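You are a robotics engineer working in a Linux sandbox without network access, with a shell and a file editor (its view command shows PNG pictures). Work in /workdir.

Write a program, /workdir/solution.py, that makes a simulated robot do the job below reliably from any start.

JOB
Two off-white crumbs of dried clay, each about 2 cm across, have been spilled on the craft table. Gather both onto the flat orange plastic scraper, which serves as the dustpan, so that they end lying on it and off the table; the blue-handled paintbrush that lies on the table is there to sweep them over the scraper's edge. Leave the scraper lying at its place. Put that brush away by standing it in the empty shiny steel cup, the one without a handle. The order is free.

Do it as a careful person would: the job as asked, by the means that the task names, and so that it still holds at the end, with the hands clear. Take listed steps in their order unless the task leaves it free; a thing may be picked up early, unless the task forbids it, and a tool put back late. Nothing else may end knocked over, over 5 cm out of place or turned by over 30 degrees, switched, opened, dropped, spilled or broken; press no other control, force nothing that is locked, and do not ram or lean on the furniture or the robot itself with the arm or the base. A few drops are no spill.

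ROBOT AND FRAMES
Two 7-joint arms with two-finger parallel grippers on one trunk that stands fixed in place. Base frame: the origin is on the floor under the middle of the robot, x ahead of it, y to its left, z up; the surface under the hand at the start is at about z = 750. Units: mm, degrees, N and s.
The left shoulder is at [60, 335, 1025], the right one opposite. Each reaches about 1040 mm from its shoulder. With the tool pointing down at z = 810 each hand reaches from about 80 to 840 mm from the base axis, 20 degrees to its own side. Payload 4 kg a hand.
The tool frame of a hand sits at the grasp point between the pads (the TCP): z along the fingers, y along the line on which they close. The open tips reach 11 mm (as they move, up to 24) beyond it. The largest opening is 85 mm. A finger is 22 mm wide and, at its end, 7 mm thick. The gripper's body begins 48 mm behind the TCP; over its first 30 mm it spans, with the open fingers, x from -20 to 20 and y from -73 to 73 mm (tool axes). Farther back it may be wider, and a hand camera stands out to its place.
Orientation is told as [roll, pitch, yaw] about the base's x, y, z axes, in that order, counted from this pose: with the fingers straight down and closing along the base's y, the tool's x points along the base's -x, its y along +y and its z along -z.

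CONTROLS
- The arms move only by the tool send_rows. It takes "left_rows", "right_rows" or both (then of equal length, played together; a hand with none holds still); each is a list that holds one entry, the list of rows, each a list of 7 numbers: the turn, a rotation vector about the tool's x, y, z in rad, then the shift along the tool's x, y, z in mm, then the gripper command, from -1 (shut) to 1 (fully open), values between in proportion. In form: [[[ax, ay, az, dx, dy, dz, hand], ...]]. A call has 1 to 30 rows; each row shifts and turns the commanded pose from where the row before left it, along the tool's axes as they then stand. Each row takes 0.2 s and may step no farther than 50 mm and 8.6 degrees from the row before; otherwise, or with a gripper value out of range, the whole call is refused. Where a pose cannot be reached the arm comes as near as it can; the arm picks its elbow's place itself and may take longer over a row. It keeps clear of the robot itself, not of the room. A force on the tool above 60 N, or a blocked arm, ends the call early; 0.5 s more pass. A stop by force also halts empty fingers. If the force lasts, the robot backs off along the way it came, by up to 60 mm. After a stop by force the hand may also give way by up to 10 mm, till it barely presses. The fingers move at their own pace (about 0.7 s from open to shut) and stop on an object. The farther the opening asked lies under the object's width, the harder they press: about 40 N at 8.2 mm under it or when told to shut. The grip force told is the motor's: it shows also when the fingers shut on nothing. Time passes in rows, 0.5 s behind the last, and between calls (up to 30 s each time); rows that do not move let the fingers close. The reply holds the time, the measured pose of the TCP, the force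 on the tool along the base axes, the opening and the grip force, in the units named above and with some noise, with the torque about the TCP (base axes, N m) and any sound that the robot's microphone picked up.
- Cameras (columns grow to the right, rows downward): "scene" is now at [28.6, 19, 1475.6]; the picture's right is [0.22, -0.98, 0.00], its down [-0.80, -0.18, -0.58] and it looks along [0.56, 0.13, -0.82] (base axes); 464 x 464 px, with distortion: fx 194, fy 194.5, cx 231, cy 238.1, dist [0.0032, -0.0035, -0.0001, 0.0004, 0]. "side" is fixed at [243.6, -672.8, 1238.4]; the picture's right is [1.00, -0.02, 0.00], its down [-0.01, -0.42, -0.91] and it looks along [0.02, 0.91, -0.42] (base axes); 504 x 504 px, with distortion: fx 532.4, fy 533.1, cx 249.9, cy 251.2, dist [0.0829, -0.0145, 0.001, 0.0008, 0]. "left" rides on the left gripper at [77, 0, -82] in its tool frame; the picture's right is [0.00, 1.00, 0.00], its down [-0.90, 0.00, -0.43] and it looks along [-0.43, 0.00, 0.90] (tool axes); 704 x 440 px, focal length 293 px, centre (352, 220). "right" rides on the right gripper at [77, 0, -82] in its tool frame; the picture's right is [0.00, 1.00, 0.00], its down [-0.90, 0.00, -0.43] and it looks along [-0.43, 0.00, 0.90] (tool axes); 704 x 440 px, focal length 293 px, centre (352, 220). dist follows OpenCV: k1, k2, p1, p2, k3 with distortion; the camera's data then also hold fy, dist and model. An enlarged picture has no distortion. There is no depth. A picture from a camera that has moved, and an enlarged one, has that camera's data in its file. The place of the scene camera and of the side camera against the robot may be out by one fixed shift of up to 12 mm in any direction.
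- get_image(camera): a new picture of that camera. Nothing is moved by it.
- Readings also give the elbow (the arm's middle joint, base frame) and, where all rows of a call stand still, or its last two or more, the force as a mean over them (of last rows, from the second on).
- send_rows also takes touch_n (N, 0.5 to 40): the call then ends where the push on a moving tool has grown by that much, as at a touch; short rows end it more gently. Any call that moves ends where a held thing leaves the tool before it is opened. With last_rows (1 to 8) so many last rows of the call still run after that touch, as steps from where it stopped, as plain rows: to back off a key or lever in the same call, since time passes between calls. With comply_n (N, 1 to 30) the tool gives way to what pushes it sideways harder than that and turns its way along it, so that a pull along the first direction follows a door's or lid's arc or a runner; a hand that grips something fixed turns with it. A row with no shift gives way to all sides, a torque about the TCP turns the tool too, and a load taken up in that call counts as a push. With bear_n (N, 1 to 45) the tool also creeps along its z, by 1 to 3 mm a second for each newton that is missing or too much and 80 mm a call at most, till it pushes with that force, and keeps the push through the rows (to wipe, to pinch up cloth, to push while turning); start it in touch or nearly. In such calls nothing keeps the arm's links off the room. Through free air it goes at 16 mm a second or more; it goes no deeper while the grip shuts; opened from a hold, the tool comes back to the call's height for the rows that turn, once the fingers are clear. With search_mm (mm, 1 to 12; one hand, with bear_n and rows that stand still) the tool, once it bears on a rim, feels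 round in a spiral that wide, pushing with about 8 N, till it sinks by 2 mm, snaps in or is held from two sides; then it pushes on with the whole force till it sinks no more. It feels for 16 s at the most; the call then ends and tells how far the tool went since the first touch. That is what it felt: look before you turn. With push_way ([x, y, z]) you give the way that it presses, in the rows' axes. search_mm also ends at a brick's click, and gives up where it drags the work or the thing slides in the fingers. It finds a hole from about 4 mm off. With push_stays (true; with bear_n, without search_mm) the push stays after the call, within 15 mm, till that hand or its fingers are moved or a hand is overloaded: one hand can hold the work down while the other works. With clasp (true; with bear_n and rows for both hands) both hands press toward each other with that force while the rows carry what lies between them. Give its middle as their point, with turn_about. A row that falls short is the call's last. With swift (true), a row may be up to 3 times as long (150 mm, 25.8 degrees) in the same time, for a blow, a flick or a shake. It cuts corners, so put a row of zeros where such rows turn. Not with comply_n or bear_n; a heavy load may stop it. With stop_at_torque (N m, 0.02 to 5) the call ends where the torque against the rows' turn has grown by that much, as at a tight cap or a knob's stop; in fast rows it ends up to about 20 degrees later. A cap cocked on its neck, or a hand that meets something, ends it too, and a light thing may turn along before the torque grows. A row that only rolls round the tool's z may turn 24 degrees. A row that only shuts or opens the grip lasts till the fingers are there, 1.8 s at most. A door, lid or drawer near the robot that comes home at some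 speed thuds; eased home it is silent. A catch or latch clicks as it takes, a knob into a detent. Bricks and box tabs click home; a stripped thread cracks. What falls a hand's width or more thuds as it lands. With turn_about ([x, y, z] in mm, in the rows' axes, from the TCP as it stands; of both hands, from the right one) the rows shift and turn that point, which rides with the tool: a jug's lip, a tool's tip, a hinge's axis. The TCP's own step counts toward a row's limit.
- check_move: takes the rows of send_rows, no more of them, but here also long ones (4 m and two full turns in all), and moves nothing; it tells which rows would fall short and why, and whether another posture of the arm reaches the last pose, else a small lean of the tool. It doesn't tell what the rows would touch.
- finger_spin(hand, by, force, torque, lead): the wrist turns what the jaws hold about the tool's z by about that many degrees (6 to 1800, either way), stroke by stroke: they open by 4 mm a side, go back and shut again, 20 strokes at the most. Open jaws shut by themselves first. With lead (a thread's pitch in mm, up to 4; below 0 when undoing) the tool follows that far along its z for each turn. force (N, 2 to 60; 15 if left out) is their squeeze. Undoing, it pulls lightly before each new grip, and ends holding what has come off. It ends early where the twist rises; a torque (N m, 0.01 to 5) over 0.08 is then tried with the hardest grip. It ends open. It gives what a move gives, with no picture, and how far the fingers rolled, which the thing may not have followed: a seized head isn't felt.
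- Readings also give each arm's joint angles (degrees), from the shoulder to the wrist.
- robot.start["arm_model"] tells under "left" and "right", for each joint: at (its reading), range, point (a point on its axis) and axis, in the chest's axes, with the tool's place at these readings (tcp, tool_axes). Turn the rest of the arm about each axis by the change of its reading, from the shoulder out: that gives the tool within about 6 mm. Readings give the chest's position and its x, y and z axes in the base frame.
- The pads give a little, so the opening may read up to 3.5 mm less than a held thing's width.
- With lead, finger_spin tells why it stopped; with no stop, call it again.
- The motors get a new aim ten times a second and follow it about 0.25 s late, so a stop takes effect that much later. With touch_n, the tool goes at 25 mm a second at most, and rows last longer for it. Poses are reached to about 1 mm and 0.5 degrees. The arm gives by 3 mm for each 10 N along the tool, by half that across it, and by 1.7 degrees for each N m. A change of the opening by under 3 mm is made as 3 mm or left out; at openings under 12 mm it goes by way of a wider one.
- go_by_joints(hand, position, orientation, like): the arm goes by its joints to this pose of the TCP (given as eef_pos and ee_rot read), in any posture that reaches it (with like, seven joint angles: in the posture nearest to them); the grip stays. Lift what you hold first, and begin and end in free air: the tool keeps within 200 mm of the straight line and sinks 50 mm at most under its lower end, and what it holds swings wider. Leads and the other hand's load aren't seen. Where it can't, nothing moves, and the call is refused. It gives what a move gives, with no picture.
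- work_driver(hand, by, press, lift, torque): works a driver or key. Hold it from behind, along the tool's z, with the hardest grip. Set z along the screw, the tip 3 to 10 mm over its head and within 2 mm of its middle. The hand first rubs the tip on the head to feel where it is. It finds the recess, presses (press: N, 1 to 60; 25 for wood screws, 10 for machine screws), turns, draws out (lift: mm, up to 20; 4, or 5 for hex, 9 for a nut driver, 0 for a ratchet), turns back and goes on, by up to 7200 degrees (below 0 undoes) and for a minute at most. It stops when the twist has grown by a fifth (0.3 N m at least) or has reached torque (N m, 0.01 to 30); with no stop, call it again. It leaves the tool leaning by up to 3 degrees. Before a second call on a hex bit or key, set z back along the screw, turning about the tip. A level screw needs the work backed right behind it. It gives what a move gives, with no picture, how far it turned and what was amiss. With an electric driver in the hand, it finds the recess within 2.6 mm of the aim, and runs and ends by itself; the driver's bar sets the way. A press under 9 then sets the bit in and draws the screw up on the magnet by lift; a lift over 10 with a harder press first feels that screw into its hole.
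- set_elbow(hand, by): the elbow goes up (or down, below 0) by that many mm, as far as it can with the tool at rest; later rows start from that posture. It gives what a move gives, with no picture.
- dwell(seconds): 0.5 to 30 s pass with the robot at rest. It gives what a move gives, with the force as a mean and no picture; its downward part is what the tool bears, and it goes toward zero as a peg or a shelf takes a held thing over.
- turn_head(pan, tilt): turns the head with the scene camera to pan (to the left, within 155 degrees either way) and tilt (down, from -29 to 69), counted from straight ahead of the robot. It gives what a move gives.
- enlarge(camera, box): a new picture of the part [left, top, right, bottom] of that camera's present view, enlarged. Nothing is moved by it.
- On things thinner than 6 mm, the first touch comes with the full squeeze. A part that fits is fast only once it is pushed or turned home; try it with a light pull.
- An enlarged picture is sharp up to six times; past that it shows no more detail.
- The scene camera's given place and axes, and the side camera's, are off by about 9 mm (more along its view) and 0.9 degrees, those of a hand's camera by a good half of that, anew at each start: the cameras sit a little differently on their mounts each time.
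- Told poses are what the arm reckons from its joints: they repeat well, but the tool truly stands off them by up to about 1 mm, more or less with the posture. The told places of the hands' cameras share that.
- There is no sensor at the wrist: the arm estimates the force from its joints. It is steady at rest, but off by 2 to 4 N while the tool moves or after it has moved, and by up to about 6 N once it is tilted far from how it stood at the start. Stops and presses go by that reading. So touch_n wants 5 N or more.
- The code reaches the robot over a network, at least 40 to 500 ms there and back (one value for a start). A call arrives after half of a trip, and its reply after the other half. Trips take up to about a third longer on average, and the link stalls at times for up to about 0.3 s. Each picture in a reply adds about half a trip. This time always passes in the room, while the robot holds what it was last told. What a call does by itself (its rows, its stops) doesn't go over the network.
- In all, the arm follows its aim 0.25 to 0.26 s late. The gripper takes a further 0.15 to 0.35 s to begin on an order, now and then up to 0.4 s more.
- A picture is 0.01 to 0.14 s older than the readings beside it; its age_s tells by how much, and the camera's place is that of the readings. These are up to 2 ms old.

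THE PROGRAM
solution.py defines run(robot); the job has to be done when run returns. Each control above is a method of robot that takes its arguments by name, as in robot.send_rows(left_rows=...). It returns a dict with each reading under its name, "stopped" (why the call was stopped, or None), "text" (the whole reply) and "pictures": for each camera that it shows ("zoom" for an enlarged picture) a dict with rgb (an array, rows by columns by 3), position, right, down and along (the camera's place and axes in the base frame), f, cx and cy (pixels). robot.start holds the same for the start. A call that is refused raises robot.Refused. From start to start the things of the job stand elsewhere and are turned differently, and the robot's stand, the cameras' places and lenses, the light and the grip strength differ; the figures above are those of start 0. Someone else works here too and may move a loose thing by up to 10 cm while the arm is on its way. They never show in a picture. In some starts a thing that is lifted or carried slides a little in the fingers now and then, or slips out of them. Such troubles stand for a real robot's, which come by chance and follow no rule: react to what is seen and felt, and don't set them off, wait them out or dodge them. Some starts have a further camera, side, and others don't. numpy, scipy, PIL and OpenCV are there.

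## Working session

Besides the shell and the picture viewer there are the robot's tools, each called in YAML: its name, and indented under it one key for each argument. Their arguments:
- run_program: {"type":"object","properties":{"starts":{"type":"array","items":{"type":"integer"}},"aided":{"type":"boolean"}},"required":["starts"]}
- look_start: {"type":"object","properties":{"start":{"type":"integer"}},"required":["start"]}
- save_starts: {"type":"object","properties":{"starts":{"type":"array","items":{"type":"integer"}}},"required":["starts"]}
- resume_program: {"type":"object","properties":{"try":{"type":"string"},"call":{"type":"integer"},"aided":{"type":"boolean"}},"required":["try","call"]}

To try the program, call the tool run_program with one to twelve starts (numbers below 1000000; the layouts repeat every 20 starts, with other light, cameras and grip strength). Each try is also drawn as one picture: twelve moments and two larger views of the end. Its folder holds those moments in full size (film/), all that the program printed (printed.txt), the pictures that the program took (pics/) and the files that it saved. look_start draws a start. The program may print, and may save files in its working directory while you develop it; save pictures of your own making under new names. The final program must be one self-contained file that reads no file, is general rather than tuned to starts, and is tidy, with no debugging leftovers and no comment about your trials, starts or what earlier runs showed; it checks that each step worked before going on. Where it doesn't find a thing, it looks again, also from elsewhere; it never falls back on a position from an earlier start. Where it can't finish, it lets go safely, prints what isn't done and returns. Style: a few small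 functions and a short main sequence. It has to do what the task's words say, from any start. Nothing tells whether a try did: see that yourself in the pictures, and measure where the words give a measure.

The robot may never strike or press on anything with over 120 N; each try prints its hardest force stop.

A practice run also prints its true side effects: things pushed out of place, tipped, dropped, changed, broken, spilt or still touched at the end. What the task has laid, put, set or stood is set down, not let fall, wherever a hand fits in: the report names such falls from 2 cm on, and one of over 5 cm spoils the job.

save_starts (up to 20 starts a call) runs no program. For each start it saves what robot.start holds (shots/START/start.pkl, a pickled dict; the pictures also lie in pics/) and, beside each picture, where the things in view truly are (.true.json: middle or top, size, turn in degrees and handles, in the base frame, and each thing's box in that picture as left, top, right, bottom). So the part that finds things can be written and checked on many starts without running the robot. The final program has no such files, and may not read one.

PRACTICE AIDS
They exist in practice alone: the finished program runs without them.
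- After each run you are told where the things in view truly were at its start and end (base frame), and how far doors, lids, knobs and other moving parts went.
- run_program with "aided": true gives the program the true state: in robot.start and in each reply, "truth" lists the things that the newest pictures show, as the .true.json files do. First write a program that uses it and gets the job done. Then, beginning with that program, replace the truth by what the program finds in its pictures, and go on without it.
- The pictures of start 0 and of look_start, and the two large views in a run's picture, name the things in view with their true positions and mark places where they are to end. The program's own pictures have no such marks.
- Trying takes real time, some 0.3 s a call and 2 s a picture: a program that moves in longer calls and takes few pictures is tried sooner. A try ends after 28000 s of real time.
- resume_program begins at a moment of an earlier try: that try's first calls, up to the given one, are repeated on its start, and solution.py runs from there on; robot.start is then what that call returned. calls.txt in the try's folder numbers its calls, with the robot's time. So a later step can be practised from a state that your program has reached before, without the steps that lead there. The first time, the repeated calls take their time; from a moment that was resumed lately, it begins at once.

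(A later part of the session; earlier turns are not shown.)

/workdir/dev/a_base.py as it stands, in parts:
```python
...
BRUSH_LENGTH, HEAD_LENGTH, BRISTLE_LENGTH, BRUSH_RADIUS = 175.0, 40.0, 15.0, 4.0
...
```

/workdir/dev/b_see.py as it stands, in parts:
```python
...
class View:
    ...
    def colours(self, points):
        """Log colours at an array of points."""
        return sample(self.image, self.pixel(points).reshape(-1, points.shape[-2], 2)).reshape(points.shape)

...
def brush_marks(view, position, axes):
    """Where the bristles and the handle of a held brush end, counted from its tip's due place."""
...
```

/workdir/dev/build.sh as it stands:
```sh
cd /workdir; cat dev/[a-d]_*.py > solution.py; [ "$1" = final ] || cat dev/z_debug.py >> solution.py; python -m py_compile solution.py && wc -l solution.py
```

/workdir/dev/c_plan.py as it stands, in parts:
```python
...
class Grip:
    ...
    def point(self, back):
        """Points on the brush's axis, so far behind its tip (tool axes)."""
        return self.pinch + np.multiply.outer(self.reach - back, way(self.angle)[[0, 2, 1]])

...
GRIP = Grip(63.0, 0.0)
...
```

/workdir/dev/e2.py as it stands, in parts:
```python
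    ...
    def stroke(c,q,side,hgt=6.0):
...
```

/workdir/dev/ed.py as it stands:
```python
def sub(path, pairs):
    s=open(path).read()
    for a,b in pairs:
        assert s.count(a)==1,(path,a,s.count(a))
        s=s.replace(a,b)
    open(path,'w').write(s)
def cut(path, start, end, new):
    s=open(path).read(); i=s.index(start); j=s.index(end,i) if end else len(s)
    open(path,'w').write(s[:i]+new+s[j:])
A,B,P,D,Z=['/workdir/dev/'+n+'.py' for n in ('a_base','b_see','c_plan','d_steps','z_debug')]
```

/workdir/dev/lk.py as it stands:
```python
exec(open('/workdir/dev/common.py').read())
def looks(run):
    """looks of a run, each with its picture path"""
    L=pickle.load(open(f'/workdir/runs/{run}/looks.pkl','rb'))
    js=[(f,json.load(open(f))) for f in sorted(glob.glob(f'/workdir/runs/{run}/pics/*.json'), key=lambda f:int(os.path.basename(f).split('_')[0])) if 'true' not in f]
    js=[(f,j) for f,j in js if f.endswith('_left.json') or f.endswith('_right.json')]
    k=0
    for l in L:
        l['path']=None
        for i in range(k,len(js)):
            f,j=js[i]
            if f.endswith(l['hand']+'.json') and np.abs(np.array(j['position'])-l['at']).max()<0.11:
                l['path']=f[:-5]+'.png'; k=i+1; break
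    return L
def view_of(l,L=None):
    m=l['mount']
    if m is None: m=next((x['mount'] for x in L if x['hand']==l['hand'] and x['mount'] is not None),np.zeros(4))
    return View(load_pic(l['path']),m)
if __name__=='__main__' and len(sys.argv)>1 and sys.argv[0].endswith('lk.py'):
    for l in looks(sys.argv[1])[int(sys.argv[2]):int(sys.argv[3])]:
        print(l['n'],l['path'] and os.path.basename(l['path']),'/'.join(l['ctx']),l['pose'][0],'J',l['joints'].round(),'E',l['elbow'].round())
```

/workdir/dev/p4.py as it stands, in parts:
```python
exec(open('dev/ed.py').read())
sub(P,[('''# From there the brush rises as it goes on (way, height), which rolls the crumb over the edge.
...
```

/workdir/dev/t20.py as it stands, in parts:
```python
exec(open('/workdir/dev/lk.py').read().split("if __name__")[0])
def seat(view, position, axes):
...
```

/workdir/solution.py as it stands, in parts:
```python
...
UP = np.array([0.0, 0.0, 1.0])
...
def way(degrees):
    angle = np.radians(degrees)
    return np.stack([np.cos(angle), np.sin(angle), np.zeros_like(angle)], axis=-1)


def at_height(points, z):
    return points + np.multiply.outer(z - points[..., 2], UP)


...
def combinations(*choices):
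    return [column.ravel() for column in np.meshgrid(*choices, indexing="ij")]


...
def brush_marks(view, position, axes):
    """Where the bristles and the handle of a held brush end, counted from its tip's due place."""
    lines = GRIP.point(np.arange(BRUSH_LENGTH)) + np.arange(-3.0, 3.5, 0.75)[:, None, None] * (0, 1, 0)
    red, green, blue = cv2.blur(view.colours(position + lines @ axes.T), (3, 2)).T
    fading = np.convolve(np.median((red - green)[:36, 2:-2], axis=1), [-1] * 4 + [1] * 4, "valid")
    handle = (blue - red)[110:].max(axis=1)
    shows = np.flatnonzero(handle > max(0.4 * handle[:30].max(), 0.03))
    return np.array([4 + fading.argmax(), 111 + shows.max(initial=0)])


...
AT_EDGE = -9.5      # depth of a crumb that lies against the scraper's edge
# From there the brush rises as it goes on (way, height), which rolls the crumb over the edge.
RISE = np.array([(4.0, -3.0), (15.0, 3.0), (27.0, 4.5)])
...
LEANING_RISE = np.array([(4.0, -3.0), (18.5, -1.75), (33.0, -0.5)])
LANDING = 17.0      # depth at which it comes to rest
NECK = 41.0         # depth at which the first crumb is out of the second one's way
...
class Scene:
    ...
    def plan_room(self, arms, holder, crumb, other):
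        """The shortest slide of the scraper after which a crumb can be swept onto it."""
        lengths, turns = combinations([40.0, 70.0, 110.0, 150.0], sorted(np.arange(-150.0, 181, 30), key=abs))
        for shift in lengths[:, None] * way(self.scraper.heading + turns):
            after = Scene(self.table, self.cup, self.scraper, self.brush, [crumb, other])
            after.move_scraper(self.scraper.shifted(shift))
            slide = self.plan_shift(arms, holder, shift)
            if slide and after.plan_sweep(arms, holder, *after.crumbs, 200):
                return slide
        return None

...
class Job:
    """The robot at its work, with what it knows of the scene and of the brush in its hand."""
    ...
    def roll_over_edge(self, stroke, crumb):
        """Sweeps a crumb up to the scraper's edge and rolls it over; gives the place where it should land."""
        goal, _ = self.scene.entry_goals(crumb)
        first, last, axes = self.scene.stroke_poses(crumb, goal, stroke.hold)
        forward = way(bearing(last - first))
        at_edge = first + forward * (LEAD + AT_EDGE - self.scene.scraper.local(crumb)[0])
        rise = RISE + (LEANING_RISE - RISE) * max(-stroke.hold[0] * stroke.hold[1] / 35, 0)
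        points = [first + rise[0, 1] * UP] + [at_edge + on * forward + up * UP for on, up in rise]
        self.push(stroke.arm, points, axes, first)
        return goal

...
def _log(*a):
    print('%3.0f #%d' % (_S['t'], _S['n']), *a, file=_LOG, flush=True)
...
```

```bash
cd /workdir; cat dev/sim3.out; for f in runs/026*/log.txt; do echo -n "$(echo $f | cut -c15-17): "; grep -A1 VARIANT $f | grep -v '^--' | paste - - | sed -E 's/.*VARIANT ([a-zA-Z0-9]+).* (s-?1 r-?[0-9]+) (.*)/\1 \2 \3;/' | tr '\n' ' ' | sed -E 's/\(-?[0-9]{3},-?[0-9]+[^)]*\)//g; s/\(-?[0-9]+,-?[0-9]{3}[^)]*\)//g; s/ +/ /g'; echo; done; tail -32 runs/026_start149/log.txt | cut -c1-150 | head -24
```

```text
7 13 soft 0 slides 7 swaps 0 roll35 1
22 False 1.7s no hand can take the
43 False 0.5s there is no clear wa
73 False 0.9s there is no clear wa
142 False 1.6s there is no clear wa
153 False 3.5s there is no clear wa
156 False 15.2s <l 90,63>(l 87/0)[r]....E185.there is no clear wa

real	2m24.063s
user	2m34.506s
sys	0m14.364s
140: short s-1 r0 (17,14) ; flat s-1 r0 (46,-1) (18,-4) m16,175; 
142: short s-1 r0 (17,11); std s1 r0 (16,-2) (46,1); 
143: short s-1 r0 (21,1) ; flat s-1 r0 (36,-2) (14,1); 
144: std s-1 r0 (12,0) ; short s-1 r0 (41,-0) (22,0); 
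145: std s1 r0 (11,-31) ; short s1 r0 (27,-7) m14,175; flat s1 r0 (43,-2) (17,3); 
146: short s-1 r0 (29,-16) ; short s-1 r0 (26,7) m15,172; flat s-1 r18 (36,-1) (-14,-2); flat s-1 r0 (39,0) (15,6); 
148: std s-1 r0 (-73,-64) (19,-7); flat s1 r0 (18,-4) (40,1); 
149: short s-1 r0 (23,22); flat s-1 r18 (28,-5) m16,175; flat s-1 r0 (24,-2) (39,0); 
150: short s1 r0 (13,-6) ; std s1 r0 (41,3) (17,7); 
153: flat s-1 r0 (11,-3); short s-1 r0 (13,9) (45,-0); 
158: std s-1 r0 (14,1); std s1 r0 (20,-1) (41,-0); 
159: flat s-1 r0 (11,-4); flat s-1 r0 (14,-4) (46,-0); 
221 #133 sweep_over_edge c95 r 397,76>367,104 s-1 r18  (-212,-34) (28,-5) m16,175
229 #141 sweep r 361,114>348,119 s-1 r0  (-211,-29) (40,1) m16,175
241 #149 sweep r 560,-22>446,0 s-1 r0  (-113,32) (40,1) m16,175
252 #157 sweep r 445,-4>397,78 s-1 r0  (-24,-2) (38,1) m16,175
266 #167    VARIANT flat
280 #175 sweep_over_edge c146 r 399,78>367,103 s-1 r0  (24,-2) (39,0)
283 #178 look_for [0, 1]  (24,-3) (40,1)
293 #185 lay_down r  
310 #199 pick_up r G63/0   m15,175
322 #209 stand_brush r False 
335 #219 lay_down r  
356 #236 pick_up r G63/0   m15,175
368 #246 stand_brush r False 
381 #256 lay_down r  
402 #273 pick_up r G63/0   m15,175
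413 #283 stand_brush r False 
426 #293 lay_down r  
447 #310 pick_up r G63/0   m14,175
460 #320 stand_brush r False 
473 #330 lay_down r  
494 #347 pick_up r G63/0   m14,175
506 #357 stand_brush r False 
520 #367 lay_down r  
540 #384 pick_up r G63/0   m14,175
```

```bash
cd /workdir && cat > dev/t29.py <<'EOF'
exec(open('/workdir/dev/lk.py').read())
out=[]
for run in sorted(glob.glob('runs/02[456]_*')):
    run=run[5:]; L=looks(run); res=[]
    for l in L:
        if l['ctx'][-1:]==['stand_brush'] and l['path']:
            v=view_of(l,L); m=brush_marks(v,*l['pose']); res.append((tuple(m-l['mark'])))
            if np.abs(m-l['mark']).max()>5 and len(out)<6 and len(res)<3:
                im=cv2.imread(l['path'])[60:440,230:480].copy(); cv2.putText(im,run[-3:]+' %d,%d'%tuple(m),(2,12),0,.45,(0,255,255),1); out.append(im)
    print(run[-3:],' '.join('%d,%d'%r for r in res),end=' | ')
cv2.imwrite('pics/m.png',np.hstack(out))
EOF
python dev/t29.py
```

```text
120 1,0 | 122 -2,-4 | 125 -1,-3 | 130 2,2 | 131 0,-6 | 133 0,-10 | 134 -1,-6 | 135 -2,-11 | 136 -3,-3 | 137 -2,-3 | 138 -1,0 | 139 -1,-8 | 141 -2,-2 | 147 -3,0 | 152 0,0 | 155 -1,-2 | 156 1,0 | 157 -1,-7 | 161 -1,-5 | 167 1,0 | 175 -1,0 | 177 -1,0 | 187 -1,0 | 195 -2,-5 | 140 -3,-7 | 142 2,0 | 143 -1,-1 | 144 -2,-7 | 145 -1,0 | 146 2,2 | 148 -2,0 | 149 -2,-25 -2,-27 -1,-22 -1,-27 0,-25 -1,-25 -1,-21 | 150 0,-3 | 153 0,0 | 158 -3,-19 -3,-4 | 159 -1,-4 | 
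```

View /workdir/pics/m.png

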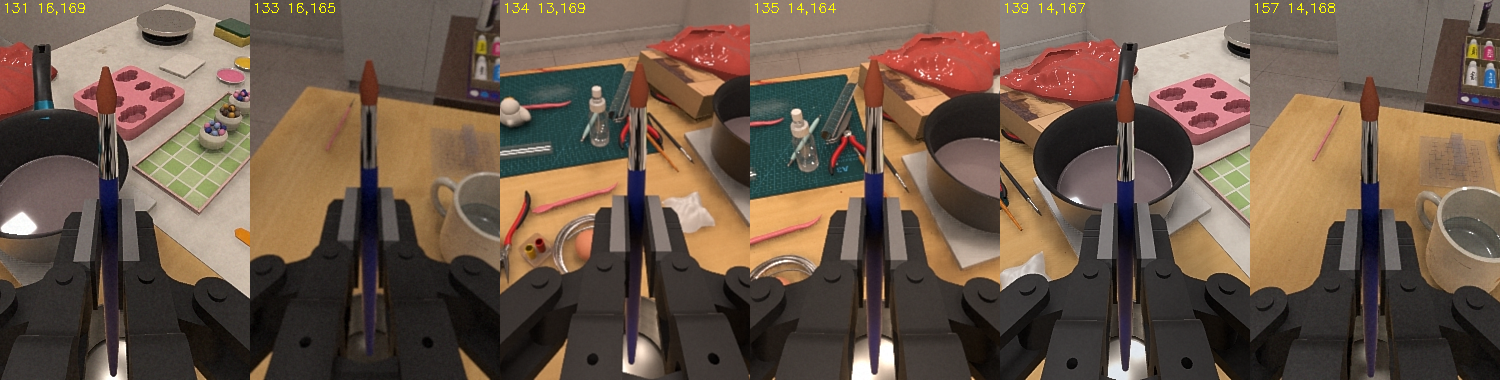

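```bash
cd /workdir && cat > dev/t30.py <<'EOF'
exec(open('/workdir/dev/lk.py').read())
np.set_printoptions(precision=2)
out=[]
for run,ns in (('026_start149',(199,209,175)),('026_start158',(None,))):
    L=looks(run)
    for n in ns:
        l=[x for x in L if x['ctx'][-1:]==['stand_brush']][0] if n in (None,209) else [x for x in L if x['n']<=n][-1]
        v=view_of(l,L); position,axes=l['pose']
        lines = GRIP.point(np.arange(BRUSH_LENGTH)) + np.arange(-3.0, 3.5, 0.75)[:, None, None] * (0, 1, 0)
        red, green, blue = cv2.blur(v.colours(position + lines @ axes.T), (3, 2)).T
        print(n,l['ctx'][-1],brush_marks(v,position,axes)); print('  b-r',(blue-red)[110::5].max(axis=1)); print('  b-g',(blue-green)[110::5].max(axis=1))
        im=cv2.imread(l['path'])[60:440,260:450].copy(); out.append(np.clip((im/255.)**.6*255,0,255).astype(np.uint8))
cv2.imwrite('pics/m.png',cv2.resize(np.hstack(out),None,fx=1.4,fy=1.4))
EOF
python dev/t30.py
```

```text
199 pick_up [ 15 175]
  b-r [0.69 0.8  0.9  0.95 0.96 0.93 0.91 0.89 0.88 0.84 0.81 0.79 0.8 ]
  b-g [0.69 0.77 0.84 0.86 0.87 0.84 0.84 0.81 0.81 0.78 0.77 0.75 0.75]
209 stand_brush [ 13 150]
  b-r [0.49 0.42 0.37 0.32 0.29 0.25 0.22 0.2  0.19 0.17 0.16 0.16 0.16]
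  b-g [0.61 0.57 0.52 0.49 0.46 0.44 0.42 0.42 0.4  0.39 0.38 0.38 0.38]
175 sweep_over_edge [ 24 137]
  b-r [ 0.76  0.7   0.68  0.64  0.59  0.49 -0.2  -0.2  -0.2  -0.2  -0.2  -0.21 -0.21]
  b-g [ 0.73  0.69  0.66  0.64  0.6   0.54 -0.1  -0.1  -0.1  -0.1  -0.1  -0.11 -0.11]
None stand_brush [ 13 156]
  b-r [ 0.04  0.03  0.07  0.21  0.28  0.29  0.26  0.21  0.15  0.12  0.09  0.08 -0.04]
  b-g [0.25 0.25 0.29 0.39 0.45 0.46 0.44 0.39 0.35 0.3  0.29 0.28 0.11]
```

View /workdir/pics/m.png

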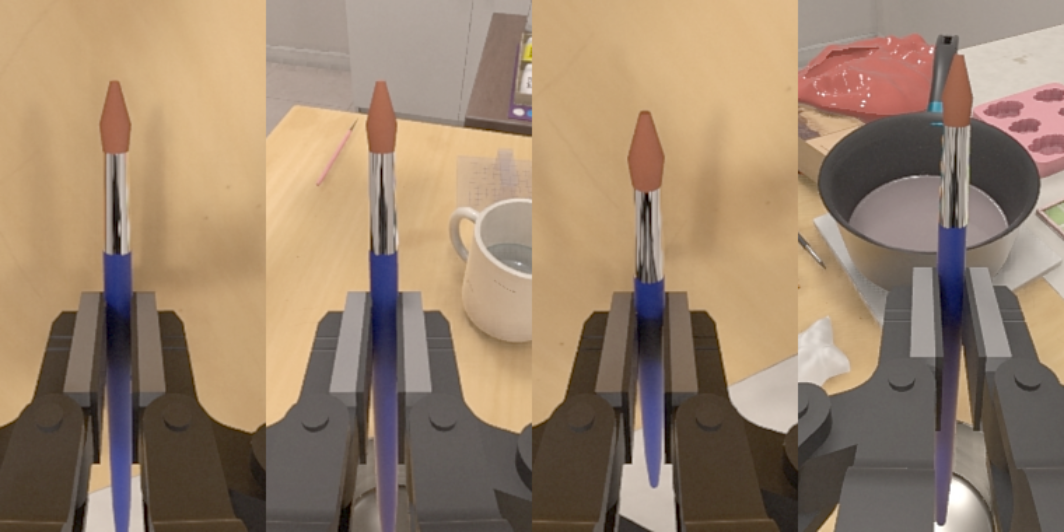

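```bash
cd /workdir && cat > dev/t31.py <<'EOF'
exec(open('/workdir/dev/lk.py').read())
from collections import Counter
D=[]
for run in sorted(glob.glob('runs/02[456]_*')):
    run=run[5:]; L=looks(run); prev=None
    for l in L:
        if l['held'] and l['path'] and l['ctx'][-1] in('pick_up','stand_brush','sweep','sweep_over_edge'):
            v=view_of(l,L); position,axes=l['pose']
            lines = GRIP.point(np.arange(BRUSH_LENGTH)) + np.arange(-3.0, 3.5, 0.75)[:, None, None] * (0, 1, 0)
            D.append((run,l['n'],l['ctx'][-1],l['mark'],brush_marks(v,position,axes),cv2.blur(v.colours(position + lines @ axes.T), (3, 2)).T))
pickle.dump(D,open('dev/marks.pkl','wb')); print(len(D))
EOF
python dev/t31.py; cat > dev/t32.py <<'EOF'
import pickle,numpy as np
D=pickle.load(open('dev/marks.pkl','rb'))
for k,lo in ((0.4,0.1),(0.3,0.12),(0.3,0.16),(0.25,0.1)):
    R={}; odd=[]
    for run,n,ctx,mark,old,(red,green,blue) in D:
        h=(blue-green)[110:].max(axis=1); e=111+np.flatnonzero(h>max(k*h[:30].max(),lo)).max(initial=0)
        if mark is None and ctx!='pick_up': continue
        kind=ctx if ctx=='stand_brush' else ('seated' if abs(old[0]-15)<4 and old[1]>168 else 'moved' if ctx!='pick_up' else 'other')
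        R.setdefault(kind,[]).append((e,old[1]))
    print(k,lo)
    for kind,v in R.items():
        v=np.array(v)
        if kind in('moved',): print('   moved',len(v),'new-old',np.percentile(v[:,0]-v[:,1],[0,5,50,95,100]),'new>165:',(v[:,0]>165).sum(),'old>165',(v[:,1]>165).sum())
        elif kind!='other': print('  ',kind,len(v),np.sort(v[:,0])[:10])
EOF
python dev/t32.py
```

```text
1206
0.4 0.1
   seated 1070 [170 170 171 171 171 171 171 171 171 171]
   moved 84 new-old [0. 0. 0. 1. 1.] new>165: 2 old>165 2
   stand_brush 43 [165 166 168 169 170 170 171 171 171 172]
0.3 0.12
   seated 1070 [171 171 171 171 171 171 171 171 172 172]
   moved 84 new-old [0. 0. 1. 1. 2.] new>165: 2 old>165 2
   stand_brush 43 [165 166 168 169 170 170 171 171 172 172]
0.3 0.16
   seated 1070 [171 171 171 171 171 171 171 171 172 172]
   moved 84 new-old [0. 0. 1. 1. 2.] new>165: 2 old>165 2
   stand_brush 43 [165 166 168 169 170 170 171 171 171 172]
0.25 0.1
   seated 1070 [171 171 171 171 171 171 172 172 172 172]
   moved 84 new-old [0. 1. 1. 2. 2.] new>165: 2 old>165 2
   stand_brush 43 [165 166 169 170 170 170 171 172 172 172]
```

```bash
cd /workdir && cat > dev/p5.py <<'EOF'
exec(open('dev/ed.py').read())
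sub(B,[('''    handle = (blue - red)[110:].max(axis=1)
    shows = np.flatnonzero(handle > max(0.4 * handle[:30].max(), 0.03))''','''    handle = (blue - green)[110:].max(axis=1)
    shows = np.flatnonzero(handle > max(0.3 * handle[:30].max(), 0.12))''')])
cut(P,'# From there the brush rises','LANDING =','''# From there the brush rises as it goes on, which rolls the crumb over the edge: (way, height).
RAMP_START, RAMP_END = (4.0, -3.0), (28.0, -0.5)
''')
sub(D,[('''        rise = RISE + (LEANING_RISE - RISE) * max(-stroke.hold[0] * stroke.hold[1] / 35, 0)
        points = [first + rise[0, 1] * UP] + [at_edge + on * forward + up * UP for on, up in rise]
''','''        lag = abs(stroke.hold[1]) / 7   # in a rolled hand the brush gives way by about so much
        low, high = (at_edge + on * forward + up * UP for on, up in (RAMP_START, RAMP_END))
        points = [at_height(first, low[2]), low, high + lag * forward]
''')])
sub(P,[('''        lengths, turns = combinations([40.0, 70.0, 110.0, 150.0], sorted(np.arange(-150.0, 181, 30), key=abs))
        for shift in lengths[:, None] * way(self.scraper.heading + turns):
''','''        turns = sorted(np.arange(-150.0, 181, 30), key=abs)
        for dearest, length, turned in zip(*combinations([200, 600], [40.0, 70.0, 110.0, 150.0], turns)):
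            shift = length * way(self.scraper.heading + turned)
'''),('*after.crumbs, 200)','*after.crumbs, dearest)')])
EOF
python dev/p5.py; cat > dev/y_variants.py <<'EOF'


_roll = Job.roll_over_edge
def _roll2(self, stroke, crumb):
    _log('   VARIANT', 'e')
    return _roll(self, stroke, crumb)
Job.roll_over_edge = _roll2
EOF
sh dev/build.sh && cat dev/y_variants.py >> solution.py && python -c "import solution"; python dev/sim3.py 73,153; (time python dev/sim3.py 200 390) > dev/sim3.out 2>&1 &
cd /workdir; grep -il "someone\|slid\|slip" runs/02[456]*/printed.txt runs/02[456]*/calls.txt | head; grep -h "STOP\|SOUND\|REFUSED" runs/02[456]*/log.txt | cut -c8-120 | sort | uniq -c | sort -rn | head; cat runs/026_start149/printed.txt | tail -5 | cut -c1-200
```

```text
1599 solution.py
1 2 soft 0 slides 1 swaps 0 roll35 0
73 False 1.7s there is no clear wa
runs/024_start136/printed.txt
Not done: standing the brush in the cup. 
```

run_program:
  starts: [201,207,211,212,214,215,216,217,209,227,237,234]

```text
start 201: the program ran to its end; ended at 489 s after 265 calls; force stops 0; side effects: none; picture: runs/027_start201/film.png
truly, at the start (base frame, mm): blue paintbrush middle [482.0, -93.0, 754.0], turned 81.0 degrees; clay crumb middle [327.0, 33.0, 757.0], turned -106.0 degrees; orange plastic scraper middle [318.0, -196.0, 751.0], turned 87.0 degrees; clay crumb middle [376.0, -63.0, 756.0], turned 173.0 degrees; steel tool cup middle [509.0, 185.0, 795.0], turned 128.0 degrees; clay berry pot middle [663.0, -328.0, 775.0], turned 170.0 degrees; clay pebble pot middle [669.0, -384.0, 775.0], turned 130.0 degrees; checked drying tray middle [660.0, -340.0, 754.0], turned 90.0 degrees; patterned mug middle [570.0, 364.0, 797.0], turned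 150.0 degrees; clay flower pot middle [675.0, -440.0, 775.0], turned 90.0 degrees; peach clay ball middle [662.0, 211.0, 765.0]; small wire coil middle [664.0, 208.0, 755.0], turned 90.0 degrees; crumpled tissue middle [682.0, 76.0, 760.0]; red clay punch middle [677.0, 267.0, 763.0], turned 90.0 degrees; yellow clay punch middle [672.0, 278.0, 763.0], turned 90.0 degrees; white clay disc middle [698.0, 133.0, 754.0]
truly, at the end (base frame, mm): blue paintbrush middle [494.0, 213.0, 837.0], turned 119.0 degrees; clay crumb middle [317.0, -220.0, 759.0], turned -159.0 degrees; orange plastic scraper middle [319.0, -198.0, 751.0], turned 87.0 degrees; clay crumb middle [321.0, -204.0, 758.0], turned 153.0 degrees; steel tool cup middle [508.0, 185.0, 795.0], turned 128.0 degrees; pink needle tool middle [350.0, 549.0, 753.0], turned 90.0 degrees; clear clay press plate middle [568.0, 525.0, 767.0], turned 98.0 degrees; grey work tile middle [600.0, -700.0, 753.0], turned 85.0 degrees; unpainted puppy figurine middle [638.0, -550.0, 776.0], turned 100.0 degrees; white paint tube middle [590.0, 798.0, 751.0], turned 85.0 degrees; sky blue paint tube middle [629.0, 798.0, 751.0], turned 85.0 degrees; patterned mug middle [570.0, 364.0, 797.0], turned 150.0 degrees; thick wire coil middle [692.0, 582.0, 755.0], turned 90.0 degrees
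truly, parts that move: long-nose pliers handle turns from 0 (shut) to 14 (open) degrees: -0 at the start, -0 to -0 on the way, -0 at the end

start 207: the program ran to its end; ended at 435 s after 308 calls; force stops 0; side effects: none; picture: runs/027_start207/film.png
truly, at the start (base frame, mm): blue paintbrush middle [599.0, -56.0, 754.0], turned 59.0 degrees; clay crumb middle [385.0, -56.0, 757.0], turned -112.0 degrees; orange plastic scraper middle [591.0, -246.0, 751.0], turned -78.0 degrees; clay crumb middle [346.0, 53.0, 756.0], turned -60.0 degrees; steel tool cup middle [555.0, 167.0, 795.0], turned 133.0 degrees; clay berry pot middle [713.0, -278.0, 775.0], turned 170.0 degrees
truly, at the end (base frame, mm): blue paintbrush middle [552.0, 147.0, 825.0], turned -99.0 degrees; clay crumb middle [591.0, -241.0, 759.0], turned -113.0 degrees; orange plastic scraper middle [593.0, -248.0, 751.0], turned -78.0 degrees; clay crumb middle [582.0, -211.0, 758.0], turned 126.0 degrees; steel tool cup middle [555.0, 167.0, 795.0], turned 133.0 degrees; pink needle tool middle [400.0, 599.0, 753.0], turned 90.0 degrees; clear clay press plate middle [618.0, 575.0, 767.0], turned 98.0 degrees; grey work tile middle [650.0, -650.0, 753.0], turned 85.0 degrees; patterned mug middle [620.0, 413.0, 797.0], turned 150.0 degrees; unpainted puppy figurine middle [688.0, -500.0, 776.0], turned 100.0 degrees
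truly, parts that move: long-nose pliers handle turns from 0 (shut) to 14 (open) degrees: -0 at the start, -0 to -0 on the way, -0 at the end; spray button slides from 0 (shut) to 4 (open) mm: -0 at the start, -0 to -0 on the way, -0 at the end

start 211: the program ran to its end; ended at 569 s after 358 calls; force stops 0; side effects: none; picture: runs/027_start211/film.png
truly, at the start (base frame, mm): blue paintbrush middle [323.0, 84.0, 754.0], turned 101.0 degrees; clay crumb middle [436.0, -118.0, 757.0], turned 171.0 degrees; orange plastic scraper middle [504.0, -215.0, 751.0], turned 3.0 degrees; clay crumb middle [481.0, -331.0, 756.0], turned 11.0 degrees; steel tool cup middle [552.0, 0.0, 795.0], turned 94.0 degrees; peach clay ball middle [662.0, 210.0, 765.0]; crumpled tissue middle [682.0, 76.0, 760.0]; patterned mug middle [570.0, 363.0, 797.0], turned 150.0 degrees; small wire coil middle [664.0, 208.0, 755.0], turned 90.0 degrees; white clay disc middle [698.0, 133.0, 754.0]
truly, at the end (base frame, mm): blue paintbrush middle [569.0, -15.0, 825.0], turned -52.0 degrees; clay crumb middle [503.0, -216.0, 759.0], turned 42.0 degrees; orange plastic scraper middle [509.0, -216.0, 751.0], turned 3.0 degrees; clay crumb middle [474.0, -219.0, 758.0], turned -157.0 degrees; steel tool cup middle [554.0, -1.0, 795.0], turned 93.0 degrees; pink needle tool middle [350.0, 549.0, 753.0], turned 90.0 degrees; clear clay press plate middle [568.0, 525.0, 767.0], turned 98.0 degrees; grey work tile middle [600.0, -700.0, 753.0], turned 85.0 degrees; unpainted puppy figurine middle [638.0, -550.0, 776.0], turned 100.0 degrees; white paint tube middle [590.0, 798.0, 751.0], turned 85.0 degrees; sky blue paint tube middle [629.0, 798.0, 751.0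], turned 85.0 degrees; patterned mug middle [570.0, 363.0, 797.0], turned 150.0 degrees; thick wire coil middle [692.0, 582.0, 755.0], turned 90.0 degrees
truly, parts that move: spray button slides from 0 (shut) to 4 (open) mm: -0 at the start, -0 to -0 on the way, -0 at the end

start 212: the program ran to its end; ended at 349 s after 249 calls; force stops 0; side effects: none; picture: runs/027_start212/film.png
truly, at the start (base frame, mm): blue paintbrush middle [506.0, -321.0, 754.0], turned -97.0 degrees; clay crumb middle [528.0, 182.0, 757.0], turned -56.0 degrees; orange plastic scraper middle [324.0, -356.0, 751.0], turned -122.0 degrees; clay crumb middle [311.0, -26.0, 756.0], turned -2.0 degrees; steel tool cup middle [607.0, 214.0, 795.0], turned 94.0 degrees; clay berry pot middle [713.0, -278.0, 775.0], turned 170.0 degrees; clay pebble pot middle [719.0, -334.0, 775.0], turned 130.0 degrees; checked drying tray middle [710.0, -290.0, 754.0], turned 90.0 degrees; crumpled tissue middle [732.0, 126.0, 760.0]; clay flower pot middle [725.0, -390.0, 775.0], turned 90.0 degrees; peach clay ball middle [712.0, 261.0, 765.0]; unpainted puppy figurine middle [688.0, -500.0, 776.0], turned 100.0 degrees; small wire coil middle [714.0, 258.0, 755.0], turned 90.0 degrees
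truly, at the end (base frame, mm): blue paintbrush middle [616.0, 235.0, 825.0], turned 74.0 degrees; clay crumb middle [345.0, -327.0, 759.0], turned -37.0 degrees; orange plastic scraper middle [324.0, -357.0, 751.0], turned -123.0 degrees; clay crumb middle [326.0, -352.0, 758.0], turned -106.0 degrees; steel tool cup middle [608.0, 216.0, 795.0], turned 95.0 degrees; pink needle tool middle [400.0, 599.0, 753.0], turned 90.0 degrees; clear clay press plate middle [618.0, 575.0, 767.0], turned 98.0 degrees; grey work tile middle [650.0, -650.0, 753.0], turned 85.0 degrees; patterned mug middle [620.0, 414.0, 797.0], turned 150.0 degrees
truly, parts that move: long-nose pliers handle turns from 0 (shut) to 14 (open) degrees: -0 at the start, -0 to -0 on the way, -0 at the end; spray button slides from 0 (shut) to 4 (open) mm: -0 at the start, -0 to -0 on the way, -0 at the end

start 214: the program ran to its end; ended at 275 s after 182 calls; force stops 0; side effects: none; picture: runs/027_start214/film.png
truly, at the start (base frame, mm): blue paintbrush middle [345.0, 95.0, 754.0], turned 123.0 degrees; clay crumb middle [333.0, -60.0, 757.0], turned 142.0 degrees; orange plastic scraper middle [529.0, -231.0, 751.0], turned 88.0 degrees; clay crumb middle [531.0, -343.0, 756.0], turned -6.0 degrees; steel tool cup middle [582.0, 200.0, 795.0], turned 104.0 degrees
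truly, at the end (base frame, mm): blue paintbrush middle [601.0, 192.0, 825.0], turned -15.0 degrees; clay crumb middle [525.0, -265.0, 759.0], turned 164.0 degrees; orange plastic scraper middle [530.0, -230.0, 751.0], turned 88.0 degrees; clay crumb middle [530.0, -240.0, 759.0], turned -42.0 degrees; steel tool cup middle [582.0, 200.0, 795.0], turned 104.0 degrees; pink needle tool middle [400.0, 549.0, 753.0], turned 90.0 degrees; clear clay press plate middle [618.0, 525.0, 767.0], turned 98.0 degrees; grey work tile middle [650.0, -700.0, 753.0], turned 85.0 degrees; unpainted puppy figurine middle [688.0, -550.0, 776.0], turned 100.0 degrees; white paint tube middle [640.0, 798.0, 751.0], turned 85.0 degrees
truly, parts that move: long-nose pliers handle turns from 0 (shut) to 14 (open) degrees: -0 at the start, -0 to -0 on the way, -0 at the end

start 215: the program ran to its end; ended at 1209 s after 719 calls; force stops 0; side effects: none; picture: runs/027_start215/film.png
truly, at the start (base frame, mm): blue paintbrush middle [567.0, 30.0, 754.0], turned 114.0 degrees; clay crumb middle [359.0, -43.0, 757.0], turned -152.0 degrees; orange plastic scraper middle [507.0, -402.0, 751.0], turned -70.0 degrees; clay crumb middle [328.0, -296.0, 756.0], turned 84.0 degrees; steel tool cup middle [570.0, 180.0, 795.0], turned 90.0 degrees; clay berry pot middle [663.0, -278.0, 775.0], turned 170.0 degrees; clay pebble pot middle [669.0, -334.0, 775.0], turned 130.0 degrees; clay flower pot middle [675.0, -390.0, 775.0], turned 90.0 degrees; checked drying tray middle [660.0, -290.0, 754.0], turned 90.0 degrees; unpainted puppy figurine middle [638.0, -500.0, 776.0], turned 100.0 degrees
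truly, at the end (base frame, mm): blue paintbrush middle [584.0, 210.0, 837.0], turned 60.0 degrees; clay crumb middle [492.0, -366.0, 761.0], turned -159.0 degrees; orange plastic scraper middle [510.0, -406.0, 751.0], turned -70.0 degrees; clay crumb middle [511.0, -405.0, 759.0], turned 8.0 degrees; steel tool cup middle [570.0, 181.0, 795.0], turned 90.0 degrees; pink needle tool middle [350.0, 599.0, 753.0], turned 90.0 degrees; clear clay press plate middle [568.0, 575.0, 767.0], turned 98.0 degrees; grey work tile middle [600.0, -650.0, 753.0], turned 85.0 degrees; patterned mug middle [570.0, 414.0, 797.0], turned 150.0 degrees; unpainted puppy figurine middle [638.0, -500.0, 776.0], turned 100.0 degrees; thick wire coil middle [692.0, 632.0, 755.0], turned 90.0 degrees
truly, parts that move: long-nose pliers handle turns from 0 (shut) to 14 (open) degrees: -0 at the start, -0 to -0 on the way, -0 at the end; spray button slides from 0 (shut) to 4 (open) mm: -0 at the start, -0 to -0 on the way, -0 at the end
Not done: gathering the crumbs onto the scraper.

start 216: the program ran to its end; ended at 623 s after 356 calls; force stops 0; side effects: none; picture: runs/027_start216/film.png
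truly, at the start (base frame, mm): blue paintbrush middle [390.0, 1.0, 754.0], turned 105.0 degrees; clay crumb middle [553.0, -271.0, 757.0], turned -112.0 degrees; orange plastic scraper middle [559.0, -65.0, 751.0], turned 171.0 degrees; clay crumb middle [250.0, -142.0, 756.0], turned -167.0 degrees; steel tool cup middle [485.0, 56.0, 795.0], turned 56.0 degrees; crumpled tissue middle [682.0, 76.0, 760.0]; peach clay ball middle [662.0, 210.0, 765.0]; white clay disc middle [698.0, 133.0, 754.0]; small wire coil middle [664.0, 208.0, 755.0], turned 90.0 degrees; black saucepan middle [805.0, -121.0, 817.0], turned -36.0 degrees; spray button middle [849.0, 158.0, 849.0], slid to -0.0 (shut 0.0, open 4.0); red clay punch middle [678.0, 266.0, 763.0], turned 90.0 degrees; yellow clay punch middle [673.0, 278.0, 763.0], turned 90.0 degrees; spray head middle [849.0, 158.0, 798.0], turned 90.0 degrees; small clear box middle [675.0, 272.0, 759.0], turned 125.0 degrees; white tile middle [738.0, -78.0, 755.0], turned 93.0 degrees
truly, at the end (base frame, mm): blue paintbrush middle [470.0, 84.0, 837.0], turned 120.0 degrees; clay crumb middle [563.0, -66.0, 759.0], turned -127.0 degrees; orange plastic scraper middle [557.0, -65.0, 751.0], turned 171.0 degrees; clay crumb middle [594.0, -70.0, 758.0], turned -8.0 degrees; steel tool cup middle [485.0, 56.0, 795.0], turned 56.0 degrees; pink needle tool middle [350.0, 549.0, 753.0], turned 90.0 degrees; clear clay press plate middle [568.0, 525.0, 767.0], turned 98.0 degrees; grey work tile middle [600.0, -700.0, 753.0], turned 85.0 degrees; unpainted puppy figurine middle [638.0, -550.0, 776.0], turned 100.0 degrees; patterned mug middle [570.0, 363.0, 797.0], turned 150.0 degrees; thick wire coil middle [692.0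, 582.0, 755.0], turned 90.0 degrees
truly, parts that move: spray button slides from 0 (shut) to 4 (open) mm: -0 at the start, -0 to -0 on the way, -0 at the end; long-nose pliers handle turns from 0 (shut) to 14 (open) degrees: -0 at the start, -0 to -0 on the way, -0 at the end

start 217: the program ran to its end; ended at 285 s after 172 calls; force stops 0; side effects: none; picture: runs/027_start217/film.png
truly, at the start (base frame, mm): blue paintbrush middle [312.0, -79.0, 754.0], turned -99.0 degrees; clay crumb middle [411.0, -24.0, 757.0], turned -151.0 degrees; orange plastic scraper middle [501.0, -48.0, 751.0], turned -7.0 degrees; clay crumb middle [271.0, -209.0, 756.0], turned 19.0 degrees; steel tool cup middle [460.0, 317.0, 795.0], turned -25.0 degrees; clay berry pot middle [613.0, -228.0, 775.0], turned 170.0 degrees; checked drying tray middle [610.0, -240.0, 754.0], turned 90.0 degrees; clay pebble pot middle [619.0, -284.0, 775.0], turned 130.0 degrees; crumpled tissue middle [632.0, 176.0, 760.0]; peach clay ball middle [612.0, 311.0, 765.0]; clay flower pot middle [625.0, -340.0, 775.0], turned 90.0 degrees; white clay disc middle [648.0, 233.0, 754.0]; small wire coil middle [614.0, 308.0, 755.0], turned 90.0 degrees; black saucepan middle [755.0, -21.0, 817.0], turned -36.0 degrees
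truly, at the end (base frame, mm): blue paintbrush middle [455.0, 337.0, 825.0], turned 104.0 degrees; clay crumb middle [492.0, -46.0, 759.0], turned -126.0 degrees; orange plastic scraper middle [503.0, -49.0, 751.0], turned -7.0 degrees; clay crumb middle [473.0, -39.0, 758.0], turned -124.0 degrees; steel tool cup middle [460.0, 317.0, 795.0], turned -25.0 degrees; pink needle tool middle [300.0, 649.0, 753.0], turned 90.0 degrees; clear clay press plate middle [518.0, 625.0, 767.0], turned 98.0 degrees; grey work tile middle [550.0, -600.0, 753.0], turned 85.0 degrees; patterned mug middle [520.0, 464.0, 797.0], turned 150.0 degrees; unpainted puppy figurine middle [588.0, -450.0, 776.0], turned 100.0 degrees; thick wire coil middle [642.0, 682.0, 755.0], turned 90.0 degrees; sealed white clay pack middle [631.0, 520.0, 757.0]; white paint tube middle [540.0, 898.0, 751.0], turned 85.0 degrees; sky blue paint tube middle [579.0, 898.0, 751.0], turned 85.0 degrees
truly, parts that move: long-nose pliers handle turns from 0 (shut) to 14 (open) degrees: -0 at the start, -0 to -0 on the way, -0 at the end

start 209: the program ran to its end; ended at 238 s after 172 calls; force stops 0; side effects: none; picture: runs/027_start209/film.png
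truly, at the start (base frame, mm): blue paintbrush middle [501.0, 82.0, 754.0], turned 118.0 degrees; clay crumb middle [559.0, -24.0, 757.0], turned 49.0 degrees; orange plastic scraper middle [344.0, 122.0, 751.0], turned 137.0 degrees; clay crumb middle [493.0, -54.0, 756.0], turned 172.0 degrees; steel tool cup middle [529.0, 253.0, 795.0], turned -117.0 degrees; peach clay ball middle [662.0, 310.0, 765.0]; patterned mug middle [570.0, 463.0, 797.0], turned 150.0 degrees; small wire coil middle [664.0, 308.0, 755.0], turned 90.0 degrees; crumpled tissue middle [682.0, 176.0, 760.0]; white clay disc middle [698.0, 233.0, 754.0]; red clay punch middle [678.0, 366.0, 763.0], turned 90.0 degrees; yellow clay punch middle [673.0, 378.0, 763.0], turned 90.0 degrees; small clear box middle [675.0, 372.0, 759.0], turned 125.0 degrees; short pink modelling tool middle [744.0, 312.0, 754.0], turned 96.0 degrees; long-nose pliers handle middle [724.0, 393.0, 755.0], turned to -0.0 degrees (shut 0.0, open 14.0); clay berry pot middle [663.0, -228.0, 775.0], turned 170.0 degrees
truly, at the end (base frame, mm): blue paintbrush middle [522.0, 273.0, 825.0], turned 105.0 degrees; clay crumb middle [374.0, 109.0, 759.0], turned -18.0 degrees; orange plastic scraper middle [344.0, 123.0, 751.0], turned 139.0 degrees; clay crumb middle [349.0, 117.0, 758.0], turned 24.0 degrees; steel tool cup middle [529.0, 253.0, 795.0], turned -117.0 degrees; pink needle tool middle [350.0, 649.0, 753.0], turned 90.0 degrees; clear clay press plate middle [568.0, 625.0, 767.0], turned 98.0 degrees; grey work tile middle [600.0, -600.0, 753.0], turned 85.0 degrees; patterned mug middle [570.0, 463.0, 797.0], turned 150.0 degrees; unpainted puppy figurine middle [638.0, -450.0, 776.0], turned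 100.0 degrees; thick wire coil middle [692.0, 682.0, 755.0], turned 90.0 degrees
truly, parts that move: long-nose pliers handle turns from 0 (shut) to 14 (open) degrees: -0 at the start, -0 to -0 on the way, -0 at the end

start 227: the program ran to its end; ended at 307 s after 180 calls; force stops 0; side effects: none; picture: runs/027_start227/film.png
truly, at the start (base frame, mm): blue paintbrush middle [599.0, -56.0, 754.0], turned 59.0 degrees; clay crumb middle [385.0, -55.0, 757.0], turned -112.0 degrees; orange plastic scraper middle [591.0, -246.0, 751.0], turned -78.0 degrees; clay crumb middle [346.0, 53.0, 756.0], turned -60.0 degrees; steel tool cup middle [555.0, 167.0, 795.0], turned 133.0 degrees; patterned mug middle [620.0, 414.0, 797.0], turned 150.0 degrees
truly, at the end (base frame, mm): blue paintbrush middle [546.0, 137.0, 837.0], turned -105.0 degrees; clay crumb middle [593.0, -237.0, 759.0], turned 130.0 degrees; orange plastic scraper middle [591.0, -246.0, 751.0], turned -78.0 degrees; clay crumb middle [577.0, -212.0, 758.0], turned 140.0 degrees; steel tool cup middle [555.0, 167.0, 795.0], turned 133.0 degrees; pink needle tool middle [400.0, 599.0, 753.0], turned 90.0 degrees; clear clay press plate middle [618.0, 575.0, 767.0], turned 98.0 degrees; grey work tile middle [650.0, -650.0, 753.0], turned 85.0 degrees; patterned mug middle [620.0, 414.0, 797.0], turned 150.0 degrees
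truly, parts that move: long-nose pliers handle turns from 0 (shut) to 14 (open) degrees: -0 at the start, -0 to -0 on the way, -0 at the end; spray button slides from 0 (shut) to 4 (open) mm: -0 at the start, -0 to -0 on the way, -0 at the end

start 237: the program ran to its end; ended at 902 s after 430 calls; force stops 0; side effects: none; picture: runs/027_start237/film.png
truly, at the start (base frame, mm): blue paintbrush middle [312.0, -79.0, 754.0], turned -99.0 degrees; clay crumb middle [411.0, -24.0, 757.0], turned -151.0 degrees; orange plastic scraper middle [501.0, -49.0, 751.0], turned -7.0 degrees; clay crumb middle [271.0, -209.0, 756.0], turned 19.0 degrees; steel tool cup middle [460.0, 317.0, 795.0], turned -25.0 degrees; crumpled tissue middle [632.0, 176.0, 760.0]; peach clay ball middle [612.0, 310.0, 765.0]; white clay disc middle [648.0, 233.0, 754.0]; small wire coil middle [614.0, 308.0, 755.0], turned 90.0 degrees; clay berry pot middle [613.0, -228.0, 775.0], turned 170.0 degrees; clay pebble pot middle [619.0, -284.0, 775.0], turned 130.0 degrees; checked drying tray middle [610.0, -240.0, 754.0], turned 90.0 degrees; black saucepan middle [755.0, -21.0, 817.0], turned -36.0 degrees; red clay punch middle [628.0, 366.0, 763.0], turned 90.0 degrees; white tile middle [688.0, 22.0, 755.0], turned 93.0 degrees; yellow clay punch middle [623.0, 378.0, 763.0], turned 90.0 degrees
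truly, at the end (base frame, mm): blue paintbrush middle [455.0, 337.0, 825.0], turned 106.0 degrees; clay crumb middle [500.0, -48.0, 759.0], turned -125.0 degrees; orange plastic scraper middle [504.0, -50.0, 751.0], turned -7.0 degrees; clay crumb middle [394.0, -26.0, 756.0], turned -34.0 degrees; steel tool cup middle [460.0, 317.0, 795.0], turned -26.0 degrees; pink needle tool middle [300.0, 649.0, 753.0], turned 90.0 degrees; clear clay press plate middle [518.0, 625.0, 767.0], turned 98.0 degrees; grey work tile middle [550.0, -600.0, 753.0], turned 85.0 degrees; patterned mug middle [520.0, 463.0, 797.0], turned 150.0 degrees; unpainted puppy figurine middle [588.0, -450.0, 776.0], turned 100.0 degrees; thick wire coil middle [642.0, 682.0, 755.0], turned 90.0 degrees; sealed white clay pack middle [632.0, 519.0, 757.0]; white paint tube middle [540.0, 898.0, 751.0], turned 85.0 degrees; sky blue paint tube middle [579.0, 898.0, 751.0], turned 85.0 degrees
truly, parts that move: long-nose pliers handle turns from 0 (shut) to 14 (open) degrees: -0 at the start, -0 to -0 on the way, -0 at the end
Not done: gathering the crumbs onto the scraper. The last trouble: there is no clear way from a crumb to its place on the scraper.

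start 234: the program ran to its end; ended at 250 s after 182 calls; force stops 0; side effects: none; picture: runs/027_start234/film.png
truly, at the start (base frame, mm): blue paintbrush middle [345.0, 95.0, 754.0], turned 123.0 degrees; clay crumb middle [333.0, -60.0, 757.0], turned 142.0 degrees; orange plastic scraper middle [529.0, -231.0, 751.0], turned 88.0 degrees; clay crumb middle [531.0, -343.0, 756.0], turned -6.0 degrees; steel tool cup middle [582.0, 200.0, 795.0], turned 104.0 degrees; patterned mug middle [620.0, 364.0, 797.0], turned 150.0 degrees
truly, at the end (base frame, mm): blue paintbrush middle [613.0, 192.0, 837.0], turned -14.0 degrees; clay crumb middle [532.0, -263.0, 759.0], turned -112.0 degrees; orange plastic scraper middle [529.0, -231.0, 751.0], turned 88.0 degrees; clay crumb middle [528.0, -237.0, 758.0], turned -52.0 degrees; steel tool cup middle [582.0, 200.0, 795.0], turned 104.0 degrees; pink needle tool middle [400.0, 549.0, 753.0], turned 90.0 degrees; clear clay press plate middle [618.0, 525.0, 767.0], turned 98.0 degrees; grey work tile middle [650.0, -700.0, 753.0], turned 85.0 degrees; unpainted puppy figurine middle [688.0, -550.0, 776.0], turned 100.0 degrees; white paint tube middle [640.0, 798.0, 751.0], turned 85.0 degrees
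truly, parts that move: long-nose pliers handle turns from 0 (shut) to 14 (open) degrees: -0 at the start, -0 to -0 on the way, -0 at the end
```

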